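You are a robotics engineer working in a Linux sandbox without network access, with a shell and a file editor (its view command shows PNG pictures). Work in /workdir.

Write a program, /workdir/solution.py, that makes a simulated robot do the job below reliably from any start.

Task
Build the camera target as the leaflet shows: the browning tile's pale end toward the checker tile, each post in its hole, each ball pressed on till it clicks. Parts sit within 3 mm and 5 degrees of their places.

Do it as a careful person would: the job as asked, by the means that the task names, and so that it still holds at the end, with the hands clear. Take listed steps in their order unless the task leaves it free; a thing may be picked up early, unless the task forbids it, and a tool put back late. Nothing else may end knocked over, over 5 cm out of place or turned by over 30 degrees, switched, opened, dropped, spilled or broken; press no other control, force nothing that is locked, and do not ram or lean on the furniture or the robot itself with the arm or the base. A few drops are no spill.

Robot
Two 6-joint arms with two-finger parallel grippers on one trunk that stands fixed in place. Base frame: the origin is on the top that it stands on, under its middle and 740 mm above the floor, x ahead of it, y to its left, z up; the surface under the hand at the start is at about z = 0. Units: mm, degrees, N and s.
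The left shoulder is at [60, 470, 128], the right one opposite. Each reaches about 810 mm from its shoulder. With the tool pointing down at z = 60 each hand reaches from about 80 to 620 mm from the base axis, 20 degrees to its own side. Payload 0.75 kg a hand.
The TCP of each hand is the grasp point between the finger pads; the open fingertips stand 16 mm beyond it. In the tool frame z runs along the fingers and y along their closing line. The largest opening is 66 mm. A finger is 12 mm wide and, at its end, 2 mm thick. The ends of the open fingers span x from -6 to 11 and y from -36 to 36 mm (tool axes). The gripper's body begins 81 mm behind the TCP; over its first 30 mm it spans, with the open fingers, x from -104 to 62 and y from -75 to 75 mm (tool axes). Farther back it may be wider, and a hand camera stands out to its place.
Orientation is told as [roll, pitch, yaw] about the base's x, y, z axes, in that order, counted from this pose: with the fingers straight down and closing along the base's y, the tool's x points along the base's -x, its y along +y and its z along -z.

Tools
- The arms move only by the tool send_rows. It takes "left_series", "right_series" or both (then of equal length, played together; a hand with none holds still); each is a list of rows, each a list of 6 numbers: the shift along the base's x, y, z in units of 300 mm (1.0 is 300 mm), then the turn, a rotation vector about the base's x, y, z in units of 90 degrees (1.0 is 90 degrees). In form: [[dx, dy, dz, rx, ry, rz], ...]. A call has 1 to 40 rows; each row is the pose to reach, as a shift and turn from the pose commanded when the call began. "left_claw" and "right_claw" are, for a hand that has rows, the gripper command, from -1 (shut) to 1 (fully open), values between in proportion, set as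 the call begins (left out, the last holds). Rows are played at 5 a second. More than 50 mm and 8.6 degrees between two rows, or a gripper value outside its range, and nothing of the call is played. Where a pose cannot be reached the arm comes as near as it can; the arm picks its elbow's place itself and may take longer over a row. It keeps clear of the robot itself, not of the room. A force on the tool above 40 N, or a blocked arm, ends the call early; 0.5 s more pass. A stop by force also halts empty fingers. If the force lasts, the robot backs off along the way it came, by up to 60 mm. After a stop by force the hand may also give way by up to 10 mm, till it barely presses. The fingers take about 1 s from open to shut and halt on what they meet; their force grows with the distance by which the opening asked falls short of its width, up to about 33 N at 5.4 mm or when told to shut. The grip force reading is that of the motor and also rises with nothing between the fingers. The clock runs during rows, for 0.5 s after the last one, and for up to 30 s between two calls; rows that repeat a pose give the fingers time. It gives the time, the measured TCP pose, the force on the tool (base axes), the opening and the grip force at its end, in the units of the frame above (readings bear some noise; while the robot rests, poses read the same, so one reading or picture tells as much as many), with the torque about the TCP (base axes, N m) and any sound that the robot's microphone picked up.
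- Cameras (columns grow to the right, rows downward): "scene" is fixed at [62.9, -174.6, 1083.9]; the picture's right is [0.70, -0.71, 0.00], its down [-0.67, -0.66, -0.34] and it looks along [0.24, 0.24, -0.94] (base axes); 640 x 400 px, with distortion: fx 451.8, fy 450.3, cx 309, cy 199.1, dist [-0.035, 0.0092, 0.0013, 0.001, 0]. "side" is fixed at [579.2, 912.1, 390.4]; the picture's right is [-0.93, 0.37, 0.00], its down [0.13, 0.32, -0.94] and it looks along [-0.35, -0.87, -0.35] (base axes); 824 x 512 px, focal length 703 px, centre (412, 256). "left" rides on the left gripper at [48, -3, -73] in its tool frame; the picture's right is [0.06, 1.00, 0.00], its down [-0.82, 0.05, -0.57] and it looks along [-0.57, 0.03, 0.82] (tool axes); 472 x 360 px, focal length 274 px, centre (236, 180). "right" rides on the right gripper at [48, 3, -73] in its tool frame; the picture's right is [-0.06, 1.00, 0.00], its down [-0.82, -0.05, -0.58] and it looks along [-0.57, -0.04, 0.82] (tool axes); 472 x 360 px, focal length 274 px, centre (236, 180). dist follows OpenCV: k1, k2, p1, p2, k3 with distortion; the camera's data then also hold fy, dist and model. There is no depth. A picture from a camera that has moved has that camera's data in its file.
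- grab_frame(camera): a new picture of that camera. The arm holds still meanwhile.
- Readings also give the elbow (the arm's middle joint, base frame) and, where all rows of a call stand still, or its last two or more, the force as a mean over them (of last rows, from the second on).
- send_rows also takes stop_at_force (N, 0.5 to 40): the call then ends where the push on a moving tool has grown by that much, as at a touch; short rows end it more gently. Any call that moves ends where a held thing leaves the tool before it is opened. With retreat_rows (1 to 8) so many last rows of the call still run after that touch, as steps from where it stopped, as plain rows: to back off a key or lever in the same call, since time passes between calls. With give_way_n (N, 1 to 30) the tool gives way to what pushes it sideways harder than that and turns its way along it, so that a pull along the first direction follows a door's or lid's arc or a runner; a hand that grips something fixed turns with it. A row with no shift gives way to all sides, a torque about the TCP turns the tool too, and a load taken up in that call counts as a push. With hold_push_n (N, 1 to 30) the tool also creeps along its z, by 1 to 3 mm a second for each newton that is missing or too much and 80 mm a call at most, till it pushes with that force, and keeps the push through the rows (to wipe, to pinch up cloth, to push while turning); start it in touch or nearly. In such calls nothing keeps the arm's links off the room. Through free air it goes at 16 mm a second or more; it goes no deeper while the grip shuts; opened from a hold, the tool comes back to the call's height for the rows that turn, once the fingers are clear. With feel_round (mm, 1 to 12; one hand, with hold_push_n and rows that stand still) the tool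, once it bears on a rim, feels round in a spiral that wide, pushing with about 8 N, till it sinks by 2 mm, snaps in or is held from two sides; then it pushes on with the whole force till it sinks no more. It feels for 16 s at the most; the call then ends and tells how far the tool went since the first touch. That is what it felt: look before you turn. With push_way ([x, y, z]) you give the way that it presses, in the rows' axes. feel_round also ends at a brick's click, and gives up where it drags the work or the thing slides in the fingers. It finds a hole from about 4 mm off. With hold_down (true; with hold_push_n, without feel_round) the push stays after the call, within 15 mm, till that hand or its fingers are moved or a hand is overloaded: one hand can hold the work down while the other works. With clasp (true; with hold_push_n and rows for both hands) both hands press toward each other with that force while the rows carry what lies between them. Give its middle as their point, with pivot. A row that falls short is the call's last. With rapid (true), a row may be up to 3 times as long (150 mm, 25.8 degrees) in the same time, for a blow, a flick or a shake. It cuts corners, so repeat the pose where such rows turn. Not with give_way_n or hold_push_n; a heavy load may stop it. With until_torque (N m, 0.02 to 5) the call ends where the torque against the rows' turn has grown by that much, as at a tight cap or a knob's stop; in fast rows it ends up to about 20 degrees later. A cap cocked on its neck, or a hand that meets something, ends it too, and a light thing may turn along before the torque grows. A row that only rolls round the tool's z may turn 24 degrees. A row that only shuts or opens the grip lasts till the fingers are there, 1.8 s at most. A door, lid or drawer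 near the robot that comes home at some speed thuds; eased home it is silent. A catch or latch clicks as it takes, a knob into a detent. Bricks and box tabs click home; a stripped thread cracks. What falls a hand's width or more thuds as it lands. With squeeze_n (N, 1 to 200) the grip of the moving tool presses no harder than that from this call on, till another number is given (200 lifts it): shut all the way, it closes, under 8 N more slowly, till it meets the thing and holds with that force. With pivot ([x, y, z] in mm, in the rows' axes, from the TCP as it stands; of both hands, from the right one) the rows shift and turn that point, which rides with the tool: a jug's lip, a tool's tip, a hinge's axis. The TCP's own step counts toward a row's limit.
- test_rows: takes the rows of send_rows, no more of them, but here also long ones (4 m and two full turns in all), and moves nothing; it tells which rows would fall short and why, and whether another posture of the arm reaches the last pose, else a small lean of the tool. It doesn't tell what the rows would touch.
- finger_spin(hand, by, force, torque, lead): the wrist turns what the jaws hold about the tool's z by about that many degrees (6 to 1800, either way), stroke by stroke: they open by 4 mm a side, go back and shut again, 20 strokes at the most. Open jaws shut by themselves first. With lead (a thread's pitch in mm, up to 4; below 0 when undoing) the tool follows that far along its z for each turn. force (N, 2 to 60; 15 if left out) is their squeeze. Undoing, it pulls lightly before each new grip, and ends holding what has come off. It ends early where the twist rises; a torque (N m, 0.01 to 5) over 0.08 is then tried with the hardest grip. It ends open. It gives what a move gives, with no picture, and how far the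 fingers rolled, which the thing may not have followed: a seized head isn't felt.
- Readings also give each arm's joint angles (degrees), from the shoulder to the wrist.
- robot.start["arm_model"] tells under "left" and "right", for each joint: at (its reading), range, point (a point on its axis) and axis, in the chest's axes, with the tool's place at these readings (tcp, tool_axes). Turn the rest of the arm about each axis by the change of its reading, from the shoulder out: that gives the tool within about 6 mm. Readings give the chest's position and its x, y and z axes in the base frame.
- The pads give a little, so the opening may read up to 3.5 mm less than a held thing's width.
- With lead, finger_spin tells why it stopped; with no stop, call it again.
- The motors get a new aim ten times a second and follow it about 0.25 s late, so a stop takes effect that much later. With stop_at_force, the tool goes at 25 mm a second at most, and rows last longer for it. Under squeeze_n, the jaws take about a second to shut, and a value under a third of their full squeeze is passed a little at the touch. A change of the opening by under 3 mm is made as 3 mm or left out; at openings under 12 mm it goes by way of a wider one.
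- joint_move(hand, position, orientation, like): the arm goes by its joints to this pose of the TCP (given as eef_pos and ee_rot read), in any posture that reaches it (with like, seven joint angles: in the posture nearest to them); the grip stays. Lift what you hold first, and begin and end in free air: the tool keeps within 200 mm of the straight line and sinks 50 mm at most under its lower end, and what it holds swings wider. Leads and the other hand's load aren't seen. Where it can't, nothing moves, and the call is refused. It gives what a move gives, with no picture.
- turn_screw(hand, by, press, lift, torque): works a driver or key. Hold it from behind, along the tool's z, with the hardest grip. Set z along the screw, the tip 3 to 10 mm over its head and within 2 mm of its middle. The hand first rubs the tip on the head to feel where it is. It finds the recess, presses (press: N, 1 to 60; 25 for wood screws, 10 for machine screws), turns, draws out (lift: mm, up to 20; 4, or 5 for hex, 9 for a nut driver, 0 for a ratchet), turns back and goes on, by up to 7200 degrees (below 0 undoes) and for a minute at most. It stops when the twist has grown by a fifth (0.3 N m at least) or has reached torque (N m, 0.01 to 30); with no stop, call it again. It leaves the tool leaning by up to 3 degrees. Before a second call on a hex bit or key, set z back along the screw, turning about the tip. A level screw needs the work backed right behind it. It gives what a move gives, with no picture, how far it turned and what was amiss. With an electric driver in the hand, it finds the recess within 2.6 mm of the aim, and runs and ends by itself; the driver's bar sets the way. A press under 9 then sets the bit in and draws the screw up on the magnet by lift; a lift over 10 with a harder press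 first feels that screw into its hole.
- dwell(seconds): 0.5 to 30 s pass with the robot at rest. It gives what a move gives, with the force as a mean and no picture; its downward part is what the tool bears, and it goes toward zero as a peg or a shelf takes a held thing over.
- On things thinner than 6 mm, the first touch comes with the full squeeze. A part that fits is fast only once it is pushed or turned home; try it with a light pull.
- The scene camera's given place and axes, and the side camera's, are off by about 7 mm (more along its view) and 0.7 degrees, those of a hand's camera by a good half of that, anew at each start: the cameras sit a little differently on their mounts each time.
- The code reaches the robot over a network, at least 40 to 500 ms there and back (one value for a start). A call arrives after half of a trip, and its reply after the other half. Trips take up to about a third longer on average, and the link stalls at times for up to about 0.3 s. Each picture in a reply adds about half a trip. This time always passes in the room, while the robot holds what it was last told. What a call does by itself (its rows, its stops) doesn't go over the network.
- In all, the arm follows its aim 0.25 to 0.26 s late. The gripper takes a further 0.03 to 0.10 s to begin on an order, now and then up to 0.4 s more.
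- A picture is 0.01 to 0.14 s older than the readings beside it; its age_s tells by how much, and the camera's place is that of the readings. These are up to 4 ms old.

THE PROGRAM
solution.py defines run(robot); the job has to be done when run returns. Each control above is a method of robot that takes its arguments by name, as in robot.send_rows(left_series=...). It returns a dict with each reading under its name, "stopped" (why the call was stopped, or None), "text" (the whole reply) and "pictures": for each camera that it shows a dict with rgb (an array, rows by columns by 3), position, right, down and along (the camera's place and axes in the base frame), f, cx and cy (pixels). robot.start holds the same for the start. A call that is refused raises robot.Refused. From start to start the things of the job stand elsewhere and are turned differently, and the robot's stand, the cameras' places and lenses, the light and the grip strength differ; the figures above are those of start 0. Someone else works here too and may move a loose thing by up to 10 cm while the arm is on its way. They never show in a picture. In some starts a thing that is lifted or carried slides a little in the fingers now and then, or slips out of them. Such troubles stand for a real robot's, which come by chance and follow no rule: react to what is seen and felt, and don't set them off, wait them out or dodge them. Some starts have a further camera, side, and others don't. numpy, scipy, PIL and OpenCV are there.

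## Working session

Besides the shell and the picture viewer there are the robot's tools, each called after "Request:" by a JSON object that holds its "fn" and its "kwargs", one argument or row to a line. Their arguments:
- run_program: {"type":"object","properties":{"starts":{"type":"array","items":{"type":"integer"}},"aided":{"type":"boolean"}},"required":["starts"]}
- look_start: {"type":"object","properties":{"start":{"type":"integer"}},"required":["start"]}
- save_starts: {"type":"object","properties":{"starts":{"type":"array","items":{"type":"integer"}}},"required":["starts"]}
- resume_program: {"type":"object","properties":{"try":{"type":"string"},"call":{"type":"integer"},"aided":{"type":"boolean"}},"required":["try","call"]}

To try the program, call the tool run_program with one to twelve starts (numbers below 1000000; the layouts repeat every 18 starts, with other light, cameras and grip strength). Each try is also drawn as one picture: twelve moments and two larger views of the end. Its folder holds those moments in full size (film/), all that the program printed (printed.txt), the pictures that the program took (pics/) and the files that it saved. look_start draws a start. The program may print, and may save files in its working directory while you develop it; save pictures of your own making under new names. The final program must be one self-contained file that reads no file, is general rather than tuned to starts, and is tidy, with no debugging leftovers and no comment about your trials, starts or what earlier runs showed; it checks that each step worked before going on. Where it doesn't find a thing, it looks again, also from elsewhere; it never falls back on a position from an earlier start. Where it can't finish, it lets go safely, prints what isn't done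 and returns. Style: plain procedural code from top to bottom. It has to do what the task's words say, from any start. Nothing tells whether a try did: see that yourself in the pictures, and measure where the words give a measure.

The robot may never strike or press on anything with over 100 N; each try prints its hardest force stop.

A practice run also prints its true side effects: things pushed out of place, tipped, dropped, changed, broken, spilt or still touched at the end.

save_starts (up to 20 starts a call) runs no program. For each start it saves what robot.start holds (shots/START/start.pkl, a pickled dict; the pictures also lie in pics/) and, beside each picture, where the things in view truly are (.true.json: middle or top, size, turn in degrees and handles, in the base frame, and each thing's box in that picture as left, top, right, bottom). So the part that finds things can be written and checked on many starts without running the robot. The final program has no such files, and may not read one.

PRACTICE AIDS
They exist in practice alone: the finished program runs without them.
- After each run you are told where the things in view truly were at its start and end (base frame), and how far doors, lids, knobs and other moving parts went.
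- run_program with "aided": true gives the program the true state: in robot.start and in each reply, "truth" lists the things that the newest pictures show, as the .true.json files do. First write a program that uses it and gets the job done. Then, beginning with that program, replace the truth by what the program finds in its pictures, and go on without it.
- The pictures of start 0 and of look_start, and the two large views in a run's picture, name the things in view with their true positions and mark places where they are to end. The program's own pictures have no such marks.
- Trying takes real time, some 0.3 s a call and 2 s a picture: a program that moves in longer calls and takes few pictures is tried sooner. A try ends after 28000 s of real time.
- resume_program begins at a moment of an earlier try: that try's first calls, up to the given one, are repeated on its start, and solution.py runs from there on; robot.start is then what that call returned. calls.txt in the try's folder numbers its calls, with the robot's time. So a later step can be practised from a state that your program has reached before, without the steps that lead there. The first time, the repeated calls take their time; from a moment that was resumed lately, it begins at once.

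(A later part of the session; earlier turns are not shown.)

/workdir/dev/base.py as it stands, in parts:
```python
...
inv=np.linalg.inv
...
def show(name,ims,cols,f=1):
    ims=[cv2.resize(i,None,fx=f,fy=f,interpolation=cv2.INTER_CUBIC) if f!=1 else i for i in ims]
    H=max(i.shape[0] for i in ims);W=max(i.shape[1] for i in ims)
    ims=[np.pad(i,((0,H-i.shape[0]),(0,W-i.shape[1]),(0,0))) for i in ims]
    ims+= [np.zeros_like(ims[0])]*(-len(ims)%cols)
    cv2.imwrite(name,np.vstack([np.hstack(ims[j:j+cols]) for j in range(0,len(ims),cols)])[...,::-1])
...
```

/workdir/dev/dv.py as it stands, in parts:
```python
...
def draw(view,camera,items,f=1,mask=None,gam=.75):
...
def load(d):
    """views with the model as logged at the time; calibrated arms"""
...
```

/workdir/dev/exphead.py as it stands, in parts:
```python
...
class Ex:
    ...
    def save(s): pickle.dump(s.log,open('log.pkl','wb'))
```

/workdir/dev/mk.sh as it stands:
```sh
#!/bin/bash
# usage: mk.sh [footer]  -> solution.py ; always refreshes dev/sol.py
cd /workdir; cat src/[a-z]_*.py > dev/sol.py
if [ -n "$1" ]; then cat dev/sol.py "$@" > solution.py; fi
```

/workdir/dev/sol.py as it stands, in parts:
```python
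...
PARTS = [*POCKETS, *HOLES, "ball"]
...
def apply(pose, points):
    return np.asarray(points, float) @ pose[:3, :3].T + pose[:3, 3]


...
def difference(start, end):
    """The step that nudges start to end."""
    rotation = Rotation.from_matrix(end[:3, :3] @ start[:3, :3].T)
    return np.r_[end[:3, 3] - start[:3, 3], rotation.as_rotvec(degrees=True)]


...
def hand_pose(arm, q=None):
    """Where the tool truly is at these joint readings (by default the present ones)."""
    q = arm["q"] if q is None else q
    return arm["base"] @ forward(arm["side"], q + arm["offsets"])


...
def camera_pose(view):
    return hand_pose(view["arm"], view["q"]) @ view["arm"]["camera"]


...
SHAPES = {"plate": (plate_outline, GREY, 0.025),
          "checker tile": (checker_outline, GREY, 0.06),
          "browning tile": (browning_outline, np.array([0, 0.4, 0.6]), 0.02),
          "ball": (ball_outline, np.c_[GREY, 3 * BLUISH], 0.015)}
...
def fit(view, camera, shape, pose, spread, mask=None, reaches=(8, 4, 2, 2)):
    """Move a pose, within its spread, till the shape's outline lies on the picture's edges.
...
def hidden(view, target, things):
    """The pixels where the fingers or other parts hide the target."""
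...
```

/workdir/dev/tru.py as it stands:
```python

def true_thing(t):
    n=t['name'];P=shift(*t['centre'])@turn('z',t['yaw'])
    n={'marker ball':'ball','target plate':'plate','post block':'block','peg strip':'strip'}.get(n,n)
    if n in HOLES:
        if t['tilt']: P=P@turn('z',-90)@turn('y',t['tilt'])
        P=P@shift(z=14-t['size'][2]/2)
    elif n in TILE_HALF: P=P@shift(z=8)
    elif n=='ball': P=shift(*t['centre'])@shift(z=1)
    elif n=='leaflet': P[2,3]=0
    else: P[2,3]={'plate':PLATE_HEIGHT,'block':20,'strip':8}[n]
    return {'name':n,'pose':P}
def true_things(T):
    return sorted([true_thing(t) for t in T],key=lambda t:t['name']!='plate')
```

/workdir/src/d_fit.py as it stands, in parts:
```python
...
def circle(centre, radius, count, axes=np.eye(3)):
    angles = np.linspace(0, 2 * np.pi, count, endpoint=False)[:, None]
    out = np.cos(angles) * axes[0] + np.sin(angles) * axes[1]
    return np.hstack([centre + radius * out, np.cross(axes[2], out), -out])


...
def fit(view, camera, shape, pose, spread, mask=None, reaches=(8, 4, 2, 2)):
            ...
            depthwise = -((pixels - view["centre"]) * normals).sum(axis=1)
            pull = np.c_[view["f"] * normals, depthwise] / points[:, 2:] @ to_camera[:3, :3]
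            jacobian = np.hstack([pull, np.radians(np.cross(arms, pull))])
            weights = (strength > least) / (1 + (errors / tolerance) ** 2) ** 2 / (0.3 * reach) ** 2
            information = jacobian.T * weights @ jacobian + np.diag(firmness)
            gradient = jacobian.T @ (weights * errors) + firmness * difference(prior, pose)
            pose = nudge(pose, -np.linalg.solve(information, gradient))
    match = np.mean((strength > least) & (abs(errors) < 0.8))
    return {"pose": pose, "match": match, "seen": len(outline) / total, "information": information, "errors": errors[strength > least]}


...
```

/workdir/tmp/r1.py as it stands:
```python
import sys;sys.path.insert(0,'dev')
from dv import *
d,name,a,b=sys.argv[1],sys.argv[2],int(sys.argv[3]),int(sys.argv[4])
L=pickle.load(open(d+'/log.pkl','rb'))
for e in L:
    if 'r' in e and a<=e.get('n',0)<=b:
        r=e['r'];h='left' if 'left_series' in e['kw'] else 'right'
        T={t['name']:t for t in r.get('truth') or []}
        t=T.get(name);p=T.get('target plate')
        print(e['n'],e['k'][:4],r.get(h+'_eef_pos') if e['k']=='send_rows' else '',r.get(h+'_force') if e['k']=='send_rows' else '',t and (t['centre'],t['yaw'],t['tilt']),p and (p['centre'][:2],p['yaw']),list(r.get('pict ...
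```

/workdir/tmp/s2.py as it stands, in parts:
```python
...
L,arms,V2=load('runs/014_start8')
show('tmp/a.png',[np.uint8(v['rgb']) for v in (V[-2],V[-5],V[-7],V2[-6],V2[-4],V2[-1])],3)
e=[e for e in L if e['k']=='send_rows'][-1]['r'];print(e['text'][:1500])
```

```bash
cd /workdir && cat > tmp/r2.py <<'E'
import sys,glob,re
import numpy as np
R={}
for f in sorted(glob.glob(sys.argv[1]+'*/notes.txt')):
    name=None;seq=[]
    for l in open(f):
        m=re.search(r'PLAN (\w+) ?(\w*) .*-> (\w+)',l)
        if m:
            name=m.group(1);kind='ball' if name=='ball' else m.group(2);seq=[];R.setdefault(kind,[]).append((f[14:16],name[:2],seq))
        m=re.search(r'rub ([\d.]+) \[(.*)\]',l)
        if m: seq.append(np.array(m.group(2).split(),float))
for k,v in R.items():
    print(k)
    print('; '.join(f"{s} {n} ({q[0][0]:.1f},{q[0][1]:.1f},{q[0][2]:.1f}) n={len(q)}" for s,n,q in v if q))
E
python tmp/r2.py runs/015_start; cat dev/x4.py; sed -n 1,40p runs/013_start8/printed.txt | cut -c1-200
```

```text
tile
54 ch (-0.4,-1.0,1.9) n=5; 54 ch (0.1,-0.0,3.7) n=6; 54 br (-0.4,-0.1,4.2) n=7; 55 ch (0.0,0.4,3.5) n=4; 55 br (0.1,0.5,1.8) n=1; 59 ch (-0.2,0.7,1.9) n=6; 59 br (0.3,0.8,3.7) n=8; 59 br (-0.3,0.4,3.8) n=8; 59 br (0.7,0.3,4.1) n=3; 59 br (0.3,0.4,3.6) n=8; 61 ch (0.4,-0.4,3.6) n=2; 61 br (0.2,-0.3,3.8) n=2; 67 ch (-0.7,-0.3,3.8) n=4; 67 br (-0.5,-0.4,4.1) n=6; 69 ch (-0.3,-0.8,3.4) n=2; 69 br (-0.9,0.9,0.2) n=1; 70 ch (-0.6,-0.1,3.8) n=4; 70 br (0.5,-0.5,1.8) n=2; 71 ch (-0.4,0.1,0.0) n=1; 71 br (-0.9,-0.8,0.2) n=1
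post
54 pu (0.8,-0.8,13.1) n=8; 54 pu (0.4,-1.0,13.2) n=8; 54 pu (0.5,-1.3,13.6) n=8; 55 pu (-0.5,-1.4,8.7) n=1; 55 ye (-0.2,-0.1,8.3) n=1; 55 bl (-0.1,-0.5,8.5) n=1; 55 re (-0.1,-0.1,7.1) n=1; 59 pu (1.8,-0.4,8.2) n=1; 61 pu (-0.4,-0.4,13.4) n=2; 61 ye (0.2,-0.3,9.3) n=1; 61 gr (-0.2,0.2,7.6) n=1; 61 bl (1.3,-1.1,12.9) n=2; 61 re (0.2,-0.6,12.5) n=8; 67 ye (-0.8,0.3,6.8) n=1; 67 gr (-1.4,1.8,3.1) n=1; 67 bl (-0.6,1.1,7.3) n=1; 67 pu (0.6,0.0,9.7) n=1; 67 re (1.0,0.6,8.6) n=1; 69 pu (-0.6,0.1,6.9) n=1; 69 ye (-0.9,1.2,6.0) n=1; 69 gr (2.8,-3.1,17.5) n=3; 71 pu (0.4,1.1,5.8) n=1; 71 ye (0.1,1.7,5.9) n=1; 71 gr (-0.2,-1.0,8.1) n=1; 71 bl (-0.3,1.4,5.7) n=1; 71 re (0.1,0.6,5.9) n=1
ball
71 ba (-0.6,-0.4,1.8) n=1; 71 ba (-0.3,-0.7,0.9) n=1; 71 ba (-0.5,-0.6,1.0) n=1; 71 ba (-0.3,-0.1,0.6) n=1
def job(robot):
    arms = {h: start_arm(robot, h) for h in SIDES}; arm = arms['left']; out = []
    q0=joints_for(arm,shift(380,130,190)@facing(-40,10))
    follow(arm,between(-1,arm['q'],q0,44,7));a0=q0-sag(q0)
    def go(tag,aims):
        r=send(arm,aims);out.append((tag,aims[-1]-a0,np.array(r['left_joint angles'])[[0,1,3,4,5,6]]-q0,arm['q']-q0,r['left_force'],r['left_ft_torque']))
    ramp=np.r_[np.arange(0,1.5,.1),np.arange(1.5,-1.5,-.1),np.arange(-1.5,.01,.1)]
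    for js in ((0,2,5),(1,3),(4,)):
        for x in ramp:
            a=a0.copy();a[list(js)]+=x;go(('ramp',js),[a,a])
    for step in (.1,.2,.4,.8):
        for n in (3,5,8,12):
            for s in (1,-1):
                b=arm['aim'].copy();go(('run',step,n,s),[b+s*step*k*np.array([1,1,-1,1,-1,1]) for k in list(range(1,n+1))+[n]])
    rng=np.random.default_rng(0)
    for k in range(10):
        c=a0+rng.uniform(-1,1,6);amp=np.array([.6,1.1,1.1,.6,.6,.6])
        go(('dither',),[c+amp*f*(-1)**i for i,f in enumerate(np.linspace(1,0,8)) for _ in range(2)])
    pickle.dump(out,open('out.pkl','wb'))
run = wrap(job)
cpu 3
```

```bash
cd /workdir && cat > tmp/n.sh <<'E'
#!/bin/bash
# n.sh run start from to
grep -v TRUTH runs/$1_start$2/notes.txt | cut -c1-125 | awk -v a=$3 -v b=$4 '$1>=a && $1<=b'
E
chmod +x tmp/n.sh; grep -h miss runs/015*/notes.txt | grep -v fingers | awk '{$1="";$2="";printf "%s;",$0}'; echo; for x in "55 225 242" "70 128 138" "67 205 226" "67 495 522" "61 300 328" "61 395 418" "61 465 477" "69 68 80" "69 340 361" "69 420 432" "71 325 339" "71 560 576"; do echo "== $x"; tmp/n.sh 015 $x; done
```

```text
  [0.3 0.2 1.7 3. 0.5 0.1];  [-0.2 -0.4 -0.4 -0.4 0.3 0.4];  [-0.2 -0. 0.1 0. -0.1 0. ];  [-0.2 -0.2 -0.1 0.6 0.1 -0.2];  [-0.4 0.4 0.3 0. -0. -0. ];  [-0.1 -0.8 -1.1 -0.4 -0.3 0. ];  [ 0.4 -0.6 -0.7 0.2 -0.2 -0. ];  [ 1.2 -1.7 -1. -0.5 -0.6 0. ];  [ 0.3 -0.5 1.2 -0.3 -0.3 -0. ];  [ 0.5 -0.2 -0.1 0. -0.4 -0. ];  [-0.6 1.2 -0.1 0.2 0.3 0.1];  [-0.2 -1.3 1.9 -2.6 1.1 -0.3];  [ 1.3 -2. -2.4 -0.3 -0.3 0. ];  [ 0.2 -0.3 -0.2 0.4 0.1 -0.1];  [-0.4 -0.5 0. -0.5 0.1 -0. ];  [ 1.2 -1.5 -2.4 -0.5 -0.6 -0. ];  [ 1. -0.6 -1.6 -0.2 -0.4 -0. ];  [ 1. -0.8 -1.2 0.1 0.4 -0. ];  [ 0.9 -0.4 -1.5 -0.1 0.1 -0. ];  [-3. 4.3 -2.1 -0.3 0.2 1.8];  [-0.3 -0.2 -0.4 0.8 0.3 -0.2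];  [ 0.1 -0. -0. 0. -0.1 -0.2];  [ 0.9 -1.4 -1. -0.3 -0.3 0. ];  [-0. 0.2 -0. 0.3 0.5 0. ];  [ 0.9 -1.1 -1. -0.6 -0.5 0. ];  [-1.1 2. -0.9 0.2 -0.2 -0.1];  [ 0.3 -0. -0.8 -0.4 -0.6 -0. ];  [ 5.2 -2.2 -1.5 -0. 0.2 -1.7];  [ 0.1 0.1 -0.8 -0.8 0. 0. ];  [ 0.7 1. -0.1 0.3 -0.1 0.1];  [ 0. -0.1 -0. -0.1 -0.2 0.1];  [ 1.5 -1.4 -2.3 -0.2 -0.4 -0. ];  [-0. -0. -0.6 0.3 0.1 0. ];  [-0.3 1.1 3.6 1.4 -0.7 0. ];  [-0.3 -0.1 -0.7 0.7 0.2 0.1];  [-0.2 0.6 -0.1 -0.1 0.3 0.1];  [-0.2 0.8 -0.7 0.8 0.1 -0. ];  [-0.7 -0. 0.4 -0.1 -0.1 0.3];  [ 0.9 -1.7 -1.5 5.2 2.6 0. ];  [-0.1 -0.1 -0.3 0.5 0.2 -0. ];  [-1.1 2.3 -1.7 -3.1 -1.3 -0. ];  [ 0.1 -0.6 -0.7 1. 0.8 -0. ];  [-0.6 0. -0. -0.1 0.1 0. ];  [-0.6 -1. -0.4 -0. 0. -0. ];  [-0.1 -0. -0.2 -0. 0. 0. ];  [-0.3 -0.3 -0.1 0. -0. 0. ];  [-0.4 0. -0.8 0. 0. 0. ];
== 55 225 242
226    held red p m0.83 s0.48 [-0.4 -0.  -0.1 -0.   0.3 -0. ]
226    refit plate m0.00 s0.00 [0. 0. 0. 0. 0. 0.]
230    rub 0 [-0.1 -0.1  7.1]
232    push 4 [ 1.  -0.5  1.4]
236    refit red p m0.93 s0.57 [ 0.3 -0.5  1.2 -0.3 -0.3 -0. ]
236    miss [ 0.3 -0.5  1.2 -0.3 -0.3 -0. ]
236 PLAN green post [173.1 310.1  16.1] -> table left 115.0 cost 16.0 365.7
238    refit green m0.18 s1.00 [-7.3  2.6  2.  -0.1 -0.   7.3]
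240    refit green m0.11 s1.00 [-6.2  1.2  4.3 -0.1 -0.1  5.7]
242    refit green m0.08 s0.89 [-9.3  4.5  2.6 -0.   0.   3.2]
242 SETBACK the green post isn't where it was
== 70 128 138
131    refit brown m0.99 s0.90 [-0.2  0.6 -0.1 -0.1  0.3  0.1]
131    miss [-0.2  0.6 -0.1 -0.1  0.3  0.1]
132 PLAN purple post [521.4 199.7  16.6] -> plate left 60.0 cost 9.2 244.1
134    refit purpl m0.31 s1.00 [ 3.7  0.5 -1.7 -0.1  0.3 -1.4]
136    refit purpl m0.13 s1.00 [ 1.4  2.1  2.1 -0.   0.1  0.1]
138    refit purpl m0.22 s1.00 [ 1.9  0.4 -3.  -0.  -0.   2.6]
138 SETBACK the purple post isn't where it was
== 67 205 226
205    held blue  m0.91 s0.66 [ 0.   0.   0.1 -0.1  0.1  0. ]
205    refit plate m0.97 s0.18 [ 0.3  0.3  0.1  0.   0.2 -0.1]
207    held blue  m0.88 s0.65 [ 0.   0.  -0.1 -0.  -0.2  0. ]
207    refit plate m0.97 s0.16 [-0.3 -0.2  0.1 -0.1  0.  -0. ]
211    rub 0 [-0.6  1.1  7.3]
213    push 4 [ 0.3 -0.3 -0.6]
217    refit blue  m0.87 s1.00 [ 0.9 -1.1 -1.  -0.6 -0.5  0. ]
217    miss [ 0.9 -1.1 -1.  -0.6 -0.5  0. ]
217 PLAN purple post [209.8 405.5  16.6] -> table left 135.0 cost 20.7 359.2
219    refit purpl m0.98 s1.00 [  0.3  -3.7  -1.7   0.2   0.1 -13.2]
221    refit purpl m1.00 s1.00 [ 0.8  0.3  0.8 -0.   0.1 -0.1]
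223    refit purpl m1.00 s1.00 [-0.1  0.1  0.2  0.  -0.  -0.2]
226    gap 23.0
226 SETBACK the fingers missed the purple post
== 67 495 522
496    refit red p m0.93 s1.00 [ 0.8  0.4 -0.1  0.7 -0.4  0. ]
498    refit red p m0.93 s1.00 [-0.3 -0.2  0.   0.1 -0.1  0. ]
503    gap 14.6
505    held red p m1.00 s0.76 [ 1.5 -0.1 -0.6 -0.3  0.4  0.5]
507    refit plate m0.69 s0.19 [ 6.8  3.1  5.3 -0.5 -0.2 -0. ]
509    held red p m0.88 s0.76 [ 0.  -0.  -0.1  0.  -0.1 -0.1]
509    refit plate m0.53 s0.23 [-2.1 -1.7 -4.1  0.7 -0.3  0.8]
511    held red p m0.87 s0.76 [ 0.  -0.  -0.   0.   0.1 -0. ]
511    refit plate m0.46 s0.30 [-0.8 -1.5 -3.7  0.5 -0.2  0.8]
516    rub 0 [1.  0.6 8.6]
518    push 4 [ 1.8 -2.2  8.3]
522    refit red p m0.56 s1.00 [ 3.2 -3.8  0.8  1.3 -0.3  0. ]
522 SETBACK the red post isn't where it was put
== 61 300 328
300    refit red p m1.00 s0.70 [-0.4 -0.4  1.1  0.2 -0.4 -0.1]
302    gap 14.6
304    held red p m1.00 s0.30 [ 0.2  0.4 -0.1 -0.   0.1  0.2]
306    held red p m1.00 s0.30 [ 0. -0. -0. -0. -0.  0.]
310    held red p m1.00 s0.30 [-0.1 -0.  -0.  -0.  -0.3  0. ]
313    push 4 [ 0.2  0.6 -0.8]
317    refit red p m1.00 s0.68 [-3.   4.3 -2.1 -0.3  0.2  1.8]
317    miss [-3.   4.3 -2.1 -0.3  0.2  1.8]
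317 PLAN red post [252.   74.3  14.4] -> plate left 60.0 cost 6.9 561.4
319    refit red p m0.88 s1.00 [-0.8  0.2 -1.7 -0.9  1.   0. ]
321    refit red p m0.93 s1.00 [ 1.1  0.8  1.1  0.7 -0.8 -0.1]
324    refit red p m0.88 s1.00 [-0.5 -0.4  1.   0.3 -0.3  0.1]
327    gap 14.6
328 SETBACK the left arm stopped: stopped in row 4 (left hand): the held thing left the tool; the commanded pose is now the m
== 61 395 418
396    held red p m0.99 s0.74 [-2.2  0.4 -0.5  0.3 -0.  -0.6]
398    refit plate m0.99 s0.13 [ 1.4  0.8  0.6 -0.2 -0.3  0.2]
400    refit plate m0.98 s0.14 [ 1.   0.4  0.2 -0.1 -0.1  0. ]
402    refit plate m0.61 s0.18 [ 6.   0.8  0.9  0.4  0.1 -0. ]
404    held red p m0.87 s0.74 [ 0.3 -0.1 -0.7 -0.1 -0.1  0.1]
404    refit plate m0.46 s0.17 [-1.1  3.  -0.2  0.2 -0.4  0.6]
409    held red p m0.86 s0.74 [-0.1  0.1  0.2 -0.1 -0.1  0.1]
409    refit plate m0.55 s0.23 [-1.6  1.6 -1.2  0.  -0.5  1. ]
411    rub 0 [ 0.2 -0.6 12.5]
412    rub 1 [ 0.3 -1.2 12.4]
413    rub 1.5 [ 0.3 -0.9 12.3]
414    rub 2 [-0.4 -0.9 12.3]
415    rub 2 [-0.2 -0.5 12.3]
416    rub 2.5 [-0.8 -0.1 12.2]
417    rub 3 [ 0.1 -0.3 12.1]
418    rub 3.5 [ 0.1  0.  12.1]
418 SETBACK the red post won't go into its place
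== 61 465 477
471 PLAN red post [256.5  75.9  15.4] -> plate left 60.0 cost 2.6 831.9
473    refit plate m0.83 s0.14 [ 1.1  0.6  0.2 -0.2 -0.2  0.2]
475    refit plate m0.85 s0.14 [ 0.9  0.2  0.3 -0.3 -0.1  0.1]
477    refit plate m0.54 s0.19 [ 6.   0.7  0.8  0.4  0.1 -0. ]
477 SETBACK the plate isn't where it was
== 69 68 80
69 PLAN checker tile [ 456. -153.   16.] -> plate right 15.0 cost 6.5 132.4
71    refit check m1.00 s1.00 [ 0.7  0.  -0.8  0.  -0.  -0.1]
73    refit check m0.97 s1.00 [-0.2 -0.1 -0.1  0.3 -0.  -0. ]
75    refit check m0.93 s1.00 [-0.4 -0.  -0.1  0.1 -0.3 -0.1]
79    gap 49.0
80 SETBACK the right arm stopped: stopped in row 4 (right hand): the held thing left the tool; the commanded pose is now the 
== 69 340 361
341    gap 14.5
343    held green m0.87 s0.60 [-0.1 -0.7 -0.4 -0.3 -0.6  0.1]
345    refit plate m1.00 s0.18 [-0.2  0.1  0.5  0.1 -0.1 -0. ]
347    held green m0.94 s0.60 [ 0.  -0.  -0.1 -0.  -0.   0. ]
347    refit plate m0.89 s0.19 [ 0.3 -1.3 -1.7 -1.9  0.7 -0.4]
350    held green m0.94 s0.60 [ 0.  -0.   0.1  0.1  0.2 -0. ]
350    refit plate m0.89 s0.14 [ 0.5 -1.4 -1.1  0.   0.1  0. ]
353    rub 0 [ 2.8 -3.1 17.5]
354    rub 1 [ 2.8 -1.7 17.7]
355    rub 1.5 [-0.9  2.8  7.9]
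357    push 4 [ 0.1 -1.2  3.4]
361    refit green m0.90 s1.00 [-0.3  1.1  3.6  1.4 -0.7  0. ]
361    miss [-0.3  1.1  3.6  1.4 -0.7  0. ]
361 SETBACK the green post doesn't sit right
== 69 420 432
422    refit blue  m1.00 s1.00 [-0.1  0.2 -0.   0.   0.2 -0. ]
424    gap 14.8
426    held blue  m0.98 s0.67 [ 0.1 -0.3  0.  -0.5  0.1  0.1]
428    refit plate m0.80 s0.13 [ 0.7 -1.1 -1.  -0.5 -0.3 -0.7]
430    refit plate m1.00 s0.10 [ 0.2  0.   0.2 -0.1  0.2 -0.1]
432    refit plate m1.00 s0.10 [ 0.3 -0.2  0.1  0.1 -0.1  0. ]
432 SETBACK the plate isn't where it was
== 71 325 339
326    refit blue  m1.00 s1.00 [ 1.8 -0.8 -0.7  0.3  1.1 -0. ]
328    refit blue  m0.98 s1.00 [-0.8  0.5  0.3  0.1 -0.3 -0.1]
330    refit blue  m1.00 s1.00 [-0.1  0.1  0.4  0.2  0.3 -0. ]
335    gap 14.6
337    held blue  m0.98 s0.77 [ 0.3  0.1  0.1 -0.6 -0.   0.3]
339    refit plate m1.00 s0.15 [ 0.1  0.1  0.2  0.   0.1 -0. ]
339 SETBACK the plate isn't where it was
== 71 560 576
562    refit ball m1.00 s0.75 [-0.4  0.  -0.8  0.   0.   0. ]
562    miss [-0.4  0.  -0.8  0.   0.   0. ]
562 PLAN ball [ 228. -217.   15.] -> red post right 30.0 cost 7.4 747.7
564    refit ball m0.90 s1.00 [-1.7  0.3 -0.7 -0.  -0.  -0. ]
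566    refit ball m0.98 s1.00 [ 0.4  0.5 -0.1 -0.  -0.   0. ]
569    refit ball m0.94 s1.00 [ 0.1 -0.1  0.3  0.  -0.  -0. ]
572    gap 21.3
574    held ball m0.75 s0.58 [ 0.2  0.3 -0.7  0.   0.   0. ]
576    refit plate m1.00 s0.03 [-0.1 -0.3 -0.1 -0.   0.   0.1]
576 SETBACK the plate isn't where it was
```

```bash
cd /workdir && cat > tmp/v6.py <<'E'
import sys;sys.path.insert(0,'dev')
from dv import *
ims=[];C={}
for a in sys.argv[1:]:
    d,n=a.split(':');n=int(n);d='runs/'+d.replace('_','_start')
    if d not in C: C[d]=load(d)
    L,arms,V=C[d];v=next(v for v in V if v['n']==n)
    F=[e for e in L if e['k']=='fit' and e['n']==n]
    items=[(SHAPES[e['name']],e['res']['pose'] if e['what']=='refit' else hand_pose(v['arm'],v['q'])@e['res']['pose']) for e in F]
    im=draw(v,camera_pose(v),items,1);cv2.putText(im,a,(5,15),0,.5,(255,255,0));ims.append(im)
show('tmp/a.png',ims,3)
E
python tmp/v6.py 015_67:507 015_67:511 015_61:402 015_61:409 015_69:347 015_69:432 015_71:576 015_71:155 015_71:270; python tmp/r1.py runs/015_start71 "purple post" 146 156;python tmp/r1.py runs/015_start69 "green post" 349 363; python tmp/r1.py runs/015_start69 "checker tile" 79 82;python tmp/r1.py runs/015_start61 "red post" 327 330
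```

```text
146 send [377.5, -132.4, 68.7] [-6.0, 11.9, 0.7] ([381.0, -125.0, 59.0], 160.0, 0) ([376.0, -34.0], -95.0) []
147 send [377.0, -131.1, 63.2] [7.0, -12.5, 0.7] ([381.0, -124.0, 53.0], 160.0, 0) ([376.0, -34.0], -95.0) []
148 send [376.2, -132.1, 66.3] [-8.8, 16.8, -0.9] ([380.0, -125.0, 56.0], 160.0, 0) ([376.0, -34.0], -95.0) []
149 send [376.7, -131.3, 54.0] [4.1, -7.4, 2.0] ([380.0, -124.0, 44.0], 160.0, 0) ([376.0, -34.0], -95.0) []
150 send [376.5, -131.2, 47.0] [6.3, -12.5, 1.1] ([380.0, -124.0, 37.0], 160.0, 0) ([376.0, -34.0], -95.0) []
151 send [376.6, -131.2, 47.0] [-6.7, 13.5, 2.3] ([380.0, -124.0, 37.0], 160.0, 0) ([376.0, -34.0], -95.0) []
152 send [376.5, -131.3, 47.1] [-3.7, 9.6, -2.4] ([380.0, -124.0, 37.0], 160.0, 0) ([376.0, -34.0], -95.0) []
153 send [376.6, -130.9, 47.2] [-4.5, 9.5, -2.1] ([380.0, -124.0, 37.0], 160.0, 0) ([376.0, -34.0], -95.0) []
154 send [365.4, -108.2, 88.3] [8.0, -17.5, -0.5] ([380.0, -124.0, 37.0], 160.0, 0) ([376.0, -34.0], -95.0) []
155 grab   ([380.0, -124.0, 37.0], 160.0, 0) ([376.0, -34.0], -95.0) ['left']
156 send [365.5, -108.0, 88.7] [5.9, -12.5, -0.9] ([380.0, -124.0, 37.0], 160.0, 0) ([376.0, -34.0], -95.0) []
349 send [306.5, 156.2, 74.3] [3.1, -3.8, -3.0] ([305.0, 157.0, 74.0], -73.0, 2) ([369.0, 70.0], 92.0) []
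350 grab   ([305.0, 157.0, 74.0], -73.0, 2) ([369.0, 70.0], 92.0) ['left']
351 send [306.8, 155.5, 65.7] [0.2, -0.8, 5.1] ([305.0, 156.0, 65.0], -73.0, 2) ([369.0, 70.0], 92.0) []
352 send [307.3, 155.4, 65.8] [-4.2, 5.8, 2.1] ([306.0, 156.0, 65.0], -73.0, 2) ([369.0, 70.0], 92.0) []
353 send [310.0, 152.8, 65.2] [-0.9, 0.0, 17.8] ([309.0, 153.0, 66.0], -73.0, 5) ([369.0, 70.0], 92.0) []
354 send [309.9, 154.3, 65.4] [-0.7, -1.1, 1.4] ([309.0, 154.0, 66.0], -73.0, 6) ([369.0, 70.0], 92.0) []
355 send [306.6, 158.1, 55.5] [6.7, -9.5, -4.5] ([305.0, 158.0, 56.0], -73.0, 3) ([369.0, 70.0], 92.0) []
356 send [306.9, 157.4, 51.3] [-4.1, 2.6, 15.0] ([306.0, 158.0, 52.0], -73.0, 2) ([369.0, 70.0], 92.0) []
357 send [306.7, 157.1, 51.0] [-6.2, 4.7, 15.5] ([305.0, 158.0, 52.0], -73.0, 1) ([369.0, 70.0], 92.0) []
358 send [306.7, 157.2, 51.1] [-2.2, 0.5, 1.3] ([305.0, 158.0, 52.0], -73.0, 1) ([369.0, 70.0], 92.0) []
359 send [306.5, 156.9, 51.4] [-0.7, -0.4, -0.7] ([304.0, 158.0, 52.0], -73.0, 0) ([369.0, 70.0], 92.0) []
360 send [298.8, 167.6, 98.9] [-0.9, 0.1, -5.3] ([304.0, 158.0, 52.0], -73.0, 0) ([369.0, 70.0], 92.0) []
361 grab   ([304.0, 158.0, 52.0], -73.0, 0) ([369.0, 70.0], 92.0) ['left']
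362 send [298.2, 167.0, 99.7] [-0.3, -0.3, -5.4] ([304.0, 158.0, 52.0], -73.0, 0) ([369.0, 70.0], 92.0) []
363 send [297.9, 168.2, 261.3] [0.5, -1.6, -3.9] ([304.0, 158.0, 52.0], -73.0, 0) ([369.0, 70.0], 92.0) []
79 send [459.2, -148.2, 26.8] [8.8, 8.2, -0.2] ([458.0, -153.0, 8.0], -65.0, 0) ([369.0, 70.0], 92.0) []
80 send [458.3, -149.3, 60.6] [-2.9, -4.0, -0.9] ([457.0, -153.0, 8.0], -64.0, 0) ([369.0, 70.0], 92.0) []
81 send [288.8, 470.3, 324.4] [0.3, 0.1, 0.3] ([457.0, -153.0, 8.0], -64.0, 0) ([369.0, 70.0], 92.0) []
82 send [288.8, 470.4, 324.4] [-0.1, 1.5, 0.8] ([457.0, -153.0, 8.0], -64.0, 0) ([369.0, 70.0], 92.0) []
327 send [236.7, 60.5, 21.7] [1.2, 0.3, 3.2] ([218.0, 44.0, 12.0], -50.0, 95) ([383.0, 88.0], -85.0) []
328 send [237.4, 61.9, 53.8] [-1.3, 4.9, 0.4] ([222.0, 46.0, 13.0], -51.0, 95) ([383.0, 88.0], -85.0) []
329 send [237.4, 62.2, 54.0] [-1.2, 4.9, -0.1] ([222.0, 46.0, 13.0], -51.0, 95) ([383.0, 88.0], -85.0) []
330 send [239.3, 61.7, 270.0] [0.1, 2.9, -5.9] ([222.0, 46.0, 13.0], -51.0, 95) ([383.0, 88.0], -85.0) []
```

View /workdir/tmp/a.png

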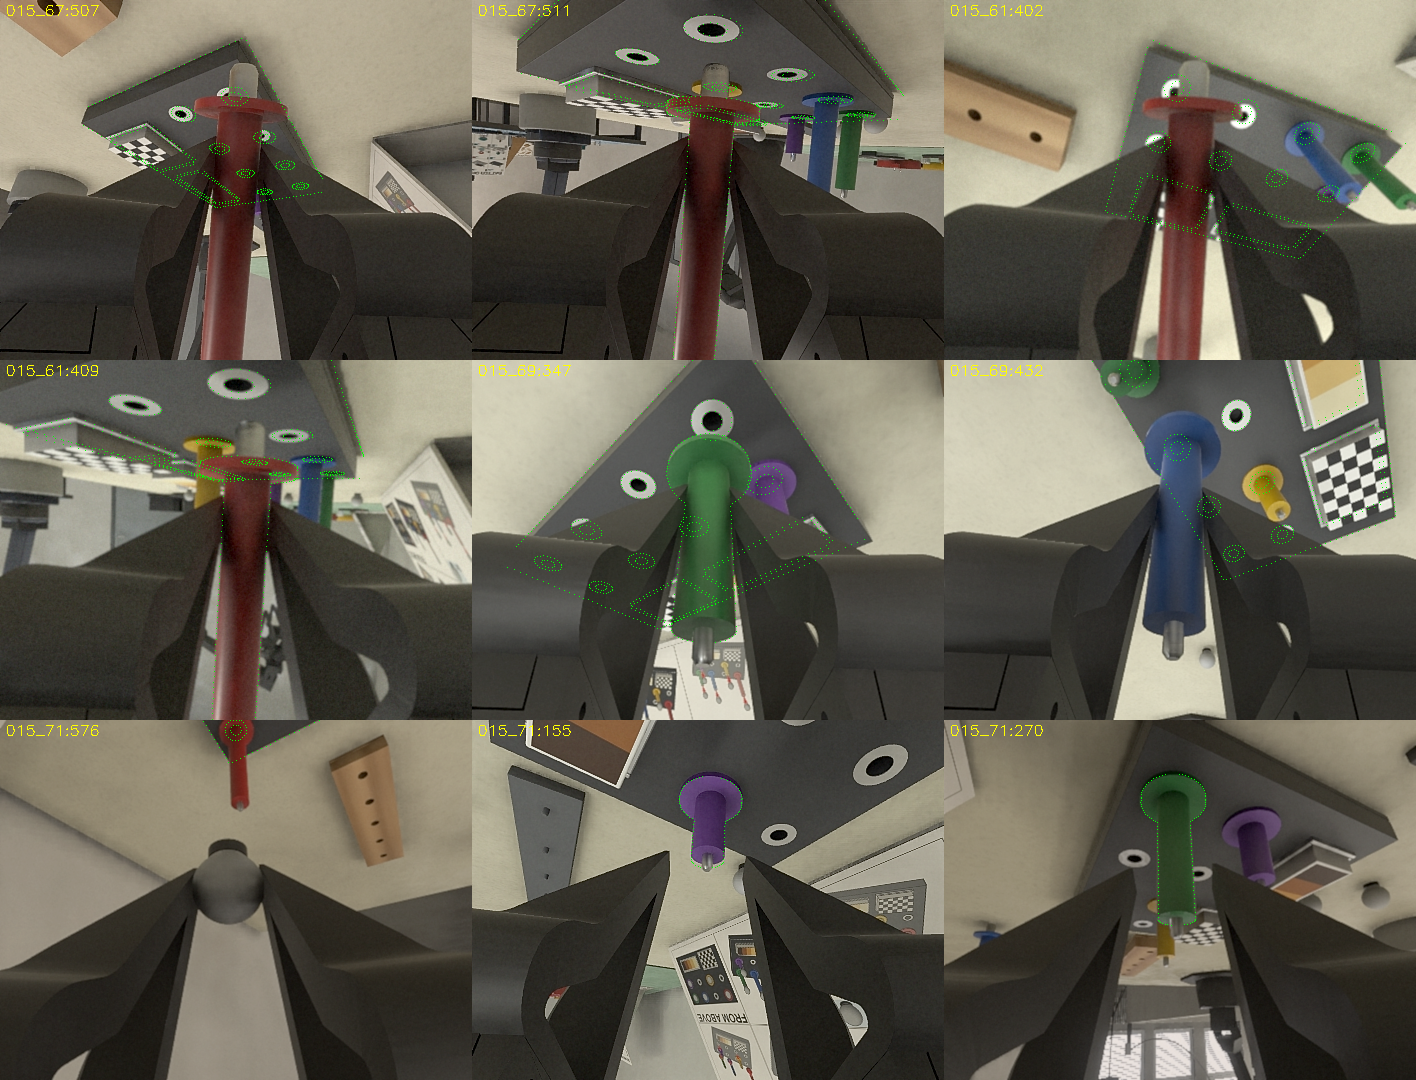

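```bash
cd /workdir && cat > tmp/f2.py <<'E'
import sys;sys.path.insert(0,'dev')
from dv import *
def scene(v,L):
    """things from truth at the time of the view"""
    T=true_things(v['truth'] or []);T=[t for t in T if t['name'] in PARTS]
    if v['held']:
        c=(hand_pose(v['arm'],v['q'])@v['held']['in_hand'])[:3,3]
        T=[t for t in T if not(t['name']==v['held']['name'] and norm(t['pose'][:3,3]-c)<25)]+[v['held']]
    return T
out=[]
if __name__=='__main__':
  for d in sys.argv[1:]:
    L,arms,V=load(d);P=next(e['plate'] for e in L if e['k']=='cal')
    for v in V:
        F=[e for e in L if e['k']=='fit' and e['n']==v['n'] and e['name']=='plate']
        if not F: continue
        pl={'name':'plate','pose':P};m=hidden(v,pl,scene(v,L));cam=camera_pose(v)
        a=fit(v,cam,SHAPES['plate'],P,[3,3,3,1,1,1],m,(6,3,2,2))
        b=fit(v,cam,SHAPES['plate'],P,[3,3,.3,.05,.05,1],m,(6,3,2,2))
        if a['seen']<.05: continue
        tip=apply(inv(P),hand_pose(v['arm'],v['q'])[:3,3]);tip[2]=0
        da,db=(apply(r['pose'],tip)-apply(P,tip) for r in (a,b))
        rms=lambda r:np.sqrt(np.mean(np.minimum(r['errors']**2,1)))
        out.append(np.r_[int(d[-2:]),v['n'],hand_pose(v['arm'],v['q'])[2,3],a['seen'],a['match'],b['match'],rms(a),rms(b),da,difference(P,a['pose'])[3:],db])
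  out=np.array(out);np.save('tmp/f2.npy',out)
  for s in np.unique(out[:,0]):
    o=out[out[:,0]==s];print(int(s),len(o),'match',o[:,4:6].mean(0),o[:,4:6].min(0),'rms',o[:,6:8].mean(0),'free mean',o[:,8:14].mean(0),'sd',o[:,8:14].std(0),'tight sd',o[:,14:].std(0))
  for r in out[(out[:,5]<.85)|(abs(out[:,10])>1.5)]: print(r)
E
python tmp/f2.py runs/015_start*
```

```text
54 18 match [0.99 0.99] [0.97 0.97] rms [0.21 0.23] free mean [-0.21  0.31 -0.13 -0.15  0.02 -0.03] sd [0.34 0.27 0.31 0.22 0.16 0.12] tight sd [0.29 0.27 0.1 ]
55 16 match [0.96 0.97] [0.72 0.85] rms [0.27 0.27] free mean [-0.42  0.01  0.33  0.01  0.07  0.07] sd [0.4  0.25 1.28 0.36 0.2  0.15] tight sd [0.69 0.62 0.19]
59 18 match [0.98 0.98] [0.94 0.93] rms [0.17 0.18] free mean [ 0.   -0.91  0.11 -0.03 -0.13  0.04] sd [0.39 0.34 0.35 0.09 0.12 0.03] tight sd [0.36 0.37 0.15]
61 26 match [0.93 0.93] [0.53 0.53] rms [0.19 0.21] free mean [-0.18  0.22 -0.08  0.01  0.07  0.03] sd [0.34 0.28 0.37 0.13 0.14 0.06] tight sd [0.35 0.26 0.16]
67 20 match [0.96 0.96] [0.73 0.82] rms [0.24 0.24] free mean [0.23 0.23 0.26 0.11 0.02 0.03] sd [0.17 0.39 0.83 0.33 0.2  0.14] tight sd [0.16 0.23 0.12]
69 18 match [0.97 0.97] [0.82 0.73] rms [0.2 0.2] free mean [ 0.25 -0.19 -0.42 -0.12  0.08 -0.05] sd [0.5  0.69 1.25 0.48 0.26 0.18] tight sd [0.24 0.45 0.1 ]
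70 6 match [1. 1.] [0.98 0.98] rms [0.21 0.21] free mean [0.34 0.21 0.31 0.04 0.12 0.01] sd [0.12 0.15 0.41 0.09 0.23 0.03] tight sd [0.12 0.13 0.09]
71 38 match [0.97 0.97] [0.65 0.65] rms [0.2  0.22] free mean [ 0.19  0.11 -0.04  0.03  0.05 -0.02] sd [0.31 0.23 0.38 0.13 0.12 0.05] tight sd [0.31 0.25 0.19]
[ 55.   222.   141.02   0.19   0.72   0.88   0.56   0.43  -0.65  -0.43   5.18   1.3   -0.53   0.56  -2.7   -2.38   0.29]
[ 61.   402.   169.75   0.15   0.58   0.57   0.18   0.22   0.42   0.44   0.55   0.14   0.12  -0.     0.33   0.36   0.04]
[ 61.   404.    90.59   0.16   0.75   0.73   0.17   0.19  -0.21   0.44  -0.56  -0.23   0.14  -0.04  -0.03   0.53  -0.24]
[ 61.   409.    75.37   0.22   0.77   0.77   0.18   0.23   0.11   0.54  -0.57  -0.15   0.11  -0.1    0.24   0.85  -0.34]
[ 61.   473.   139.81   0.14   0.83   0.83   0.13   0.17  -0.45   0.78  -0.09  -0.16  -0.2    0.14  -0.19   0.63  -0.08]
[ 61.   475.   159.25   0.14   0.85   0.85   0.19   0.19  -0.3    0.28  -0.27  -0.24  -0.08   0.06  -0.24   0.26  -0.07]
[ 61.   477.   169.2    0.16   0.53   0.53   0.24   0.24   0.38   0.45   0.46   0.12  -0.03   0.03   0.31   0.43   0.07]
[ 67.   507.   135.74   0.18   0.73   0.88   0.5    0.23   0.23   1.57   3.75   1.43  -0.56   0.51  -0.04  -0.13  -0.05]
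[ 67.   509.    95.46   0.23   0.83   0.82   0.22   0.25   0.28  -0.23   0.21  -0.05   0.07  -0.05   0.26  -0.25   0.27]
[ 67.   511.    77.52   0.29   0.82   0.82   0.24   0.26   0.47  -0.4    0.15  -0.03   0.11  -0.1    0.45  -0.39   0.2 ]
[ 69.   347.    93.33   0.19   0.89   0.93   0.38   0.2    0.85  -0.87  -3.31  -1.84   0.67  -0.35  -0.06   0.41   0.2 ]
[ 69.   350.    73.67   0.14   0.88   0.97   0.28   0.21   1.27  -2.8   -3.83  -0.7    0.82  -0.16   0.22   0.21   0.09]
[ 69.   428.   154.24   0.13   0.82   0.73   0.48   0.55   1.55  -0.07  -2.2   -0.6   -0.33  -0.66   0.38  -1.71  -0.08]
[ 71.   257.    95.22   0.22   0.73   0.73   0.19   0.24   0.27   0.64  -0.45   0.17   0.08  -0.01   0.3    0.51  -0.17]
[ 71.   260.    77.03   0.18   0.65   0.65   0.24   0.28   0.43   0.38  -0.53   0.18   0.09   0.01   0.48   0.22  -0.26]
```

```bash
cd /workdir && sed -i 's/"errors": errors\[strength > least\]}/"errors": errors[strength > least], "dbg": (pixels, errors, strength > least)}/' src/d_fit.py && dev/mk.sh && cat > tmp/f3.py <<'E'
import sys;sys.path.insert(0,'tmp')
from f2 import *
ims=[]
for a in sys.argv[1:]:
    d,n=a.split(':');L,arms,V=load('runs/'+d.replace('_','_start'));v=next(v for v in V if v['n']==int(n));P=next(e['plate'] for e in L if e['k']=='cal')
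    m=hidden(v,{'name':'plate','pose':P},scene(v,L));cam=camera_pose(v)
    r=fit(v,cam,SHAPES['plate'],P,[3,3,.3,.05,.05,1],m,(6,3,2,2))
    im=draw(v,cam,[],2,m)
    for p,e,ok in zip(*r['dbg']): cv2.circle(im,tuple(int(x) for x in (p+.5)*2),2,(0,255,0) if ok and abs(e)<.8 else (255,0,0) if ok else (0,0,255),-1)
    ims.append(im[:440,130:830])
show('tmp/a.png',ims,2)
E
python tmp/f3.py 015_61:402 015_55:222 015_69:428 015_71:260
```

```text
(no output)
```

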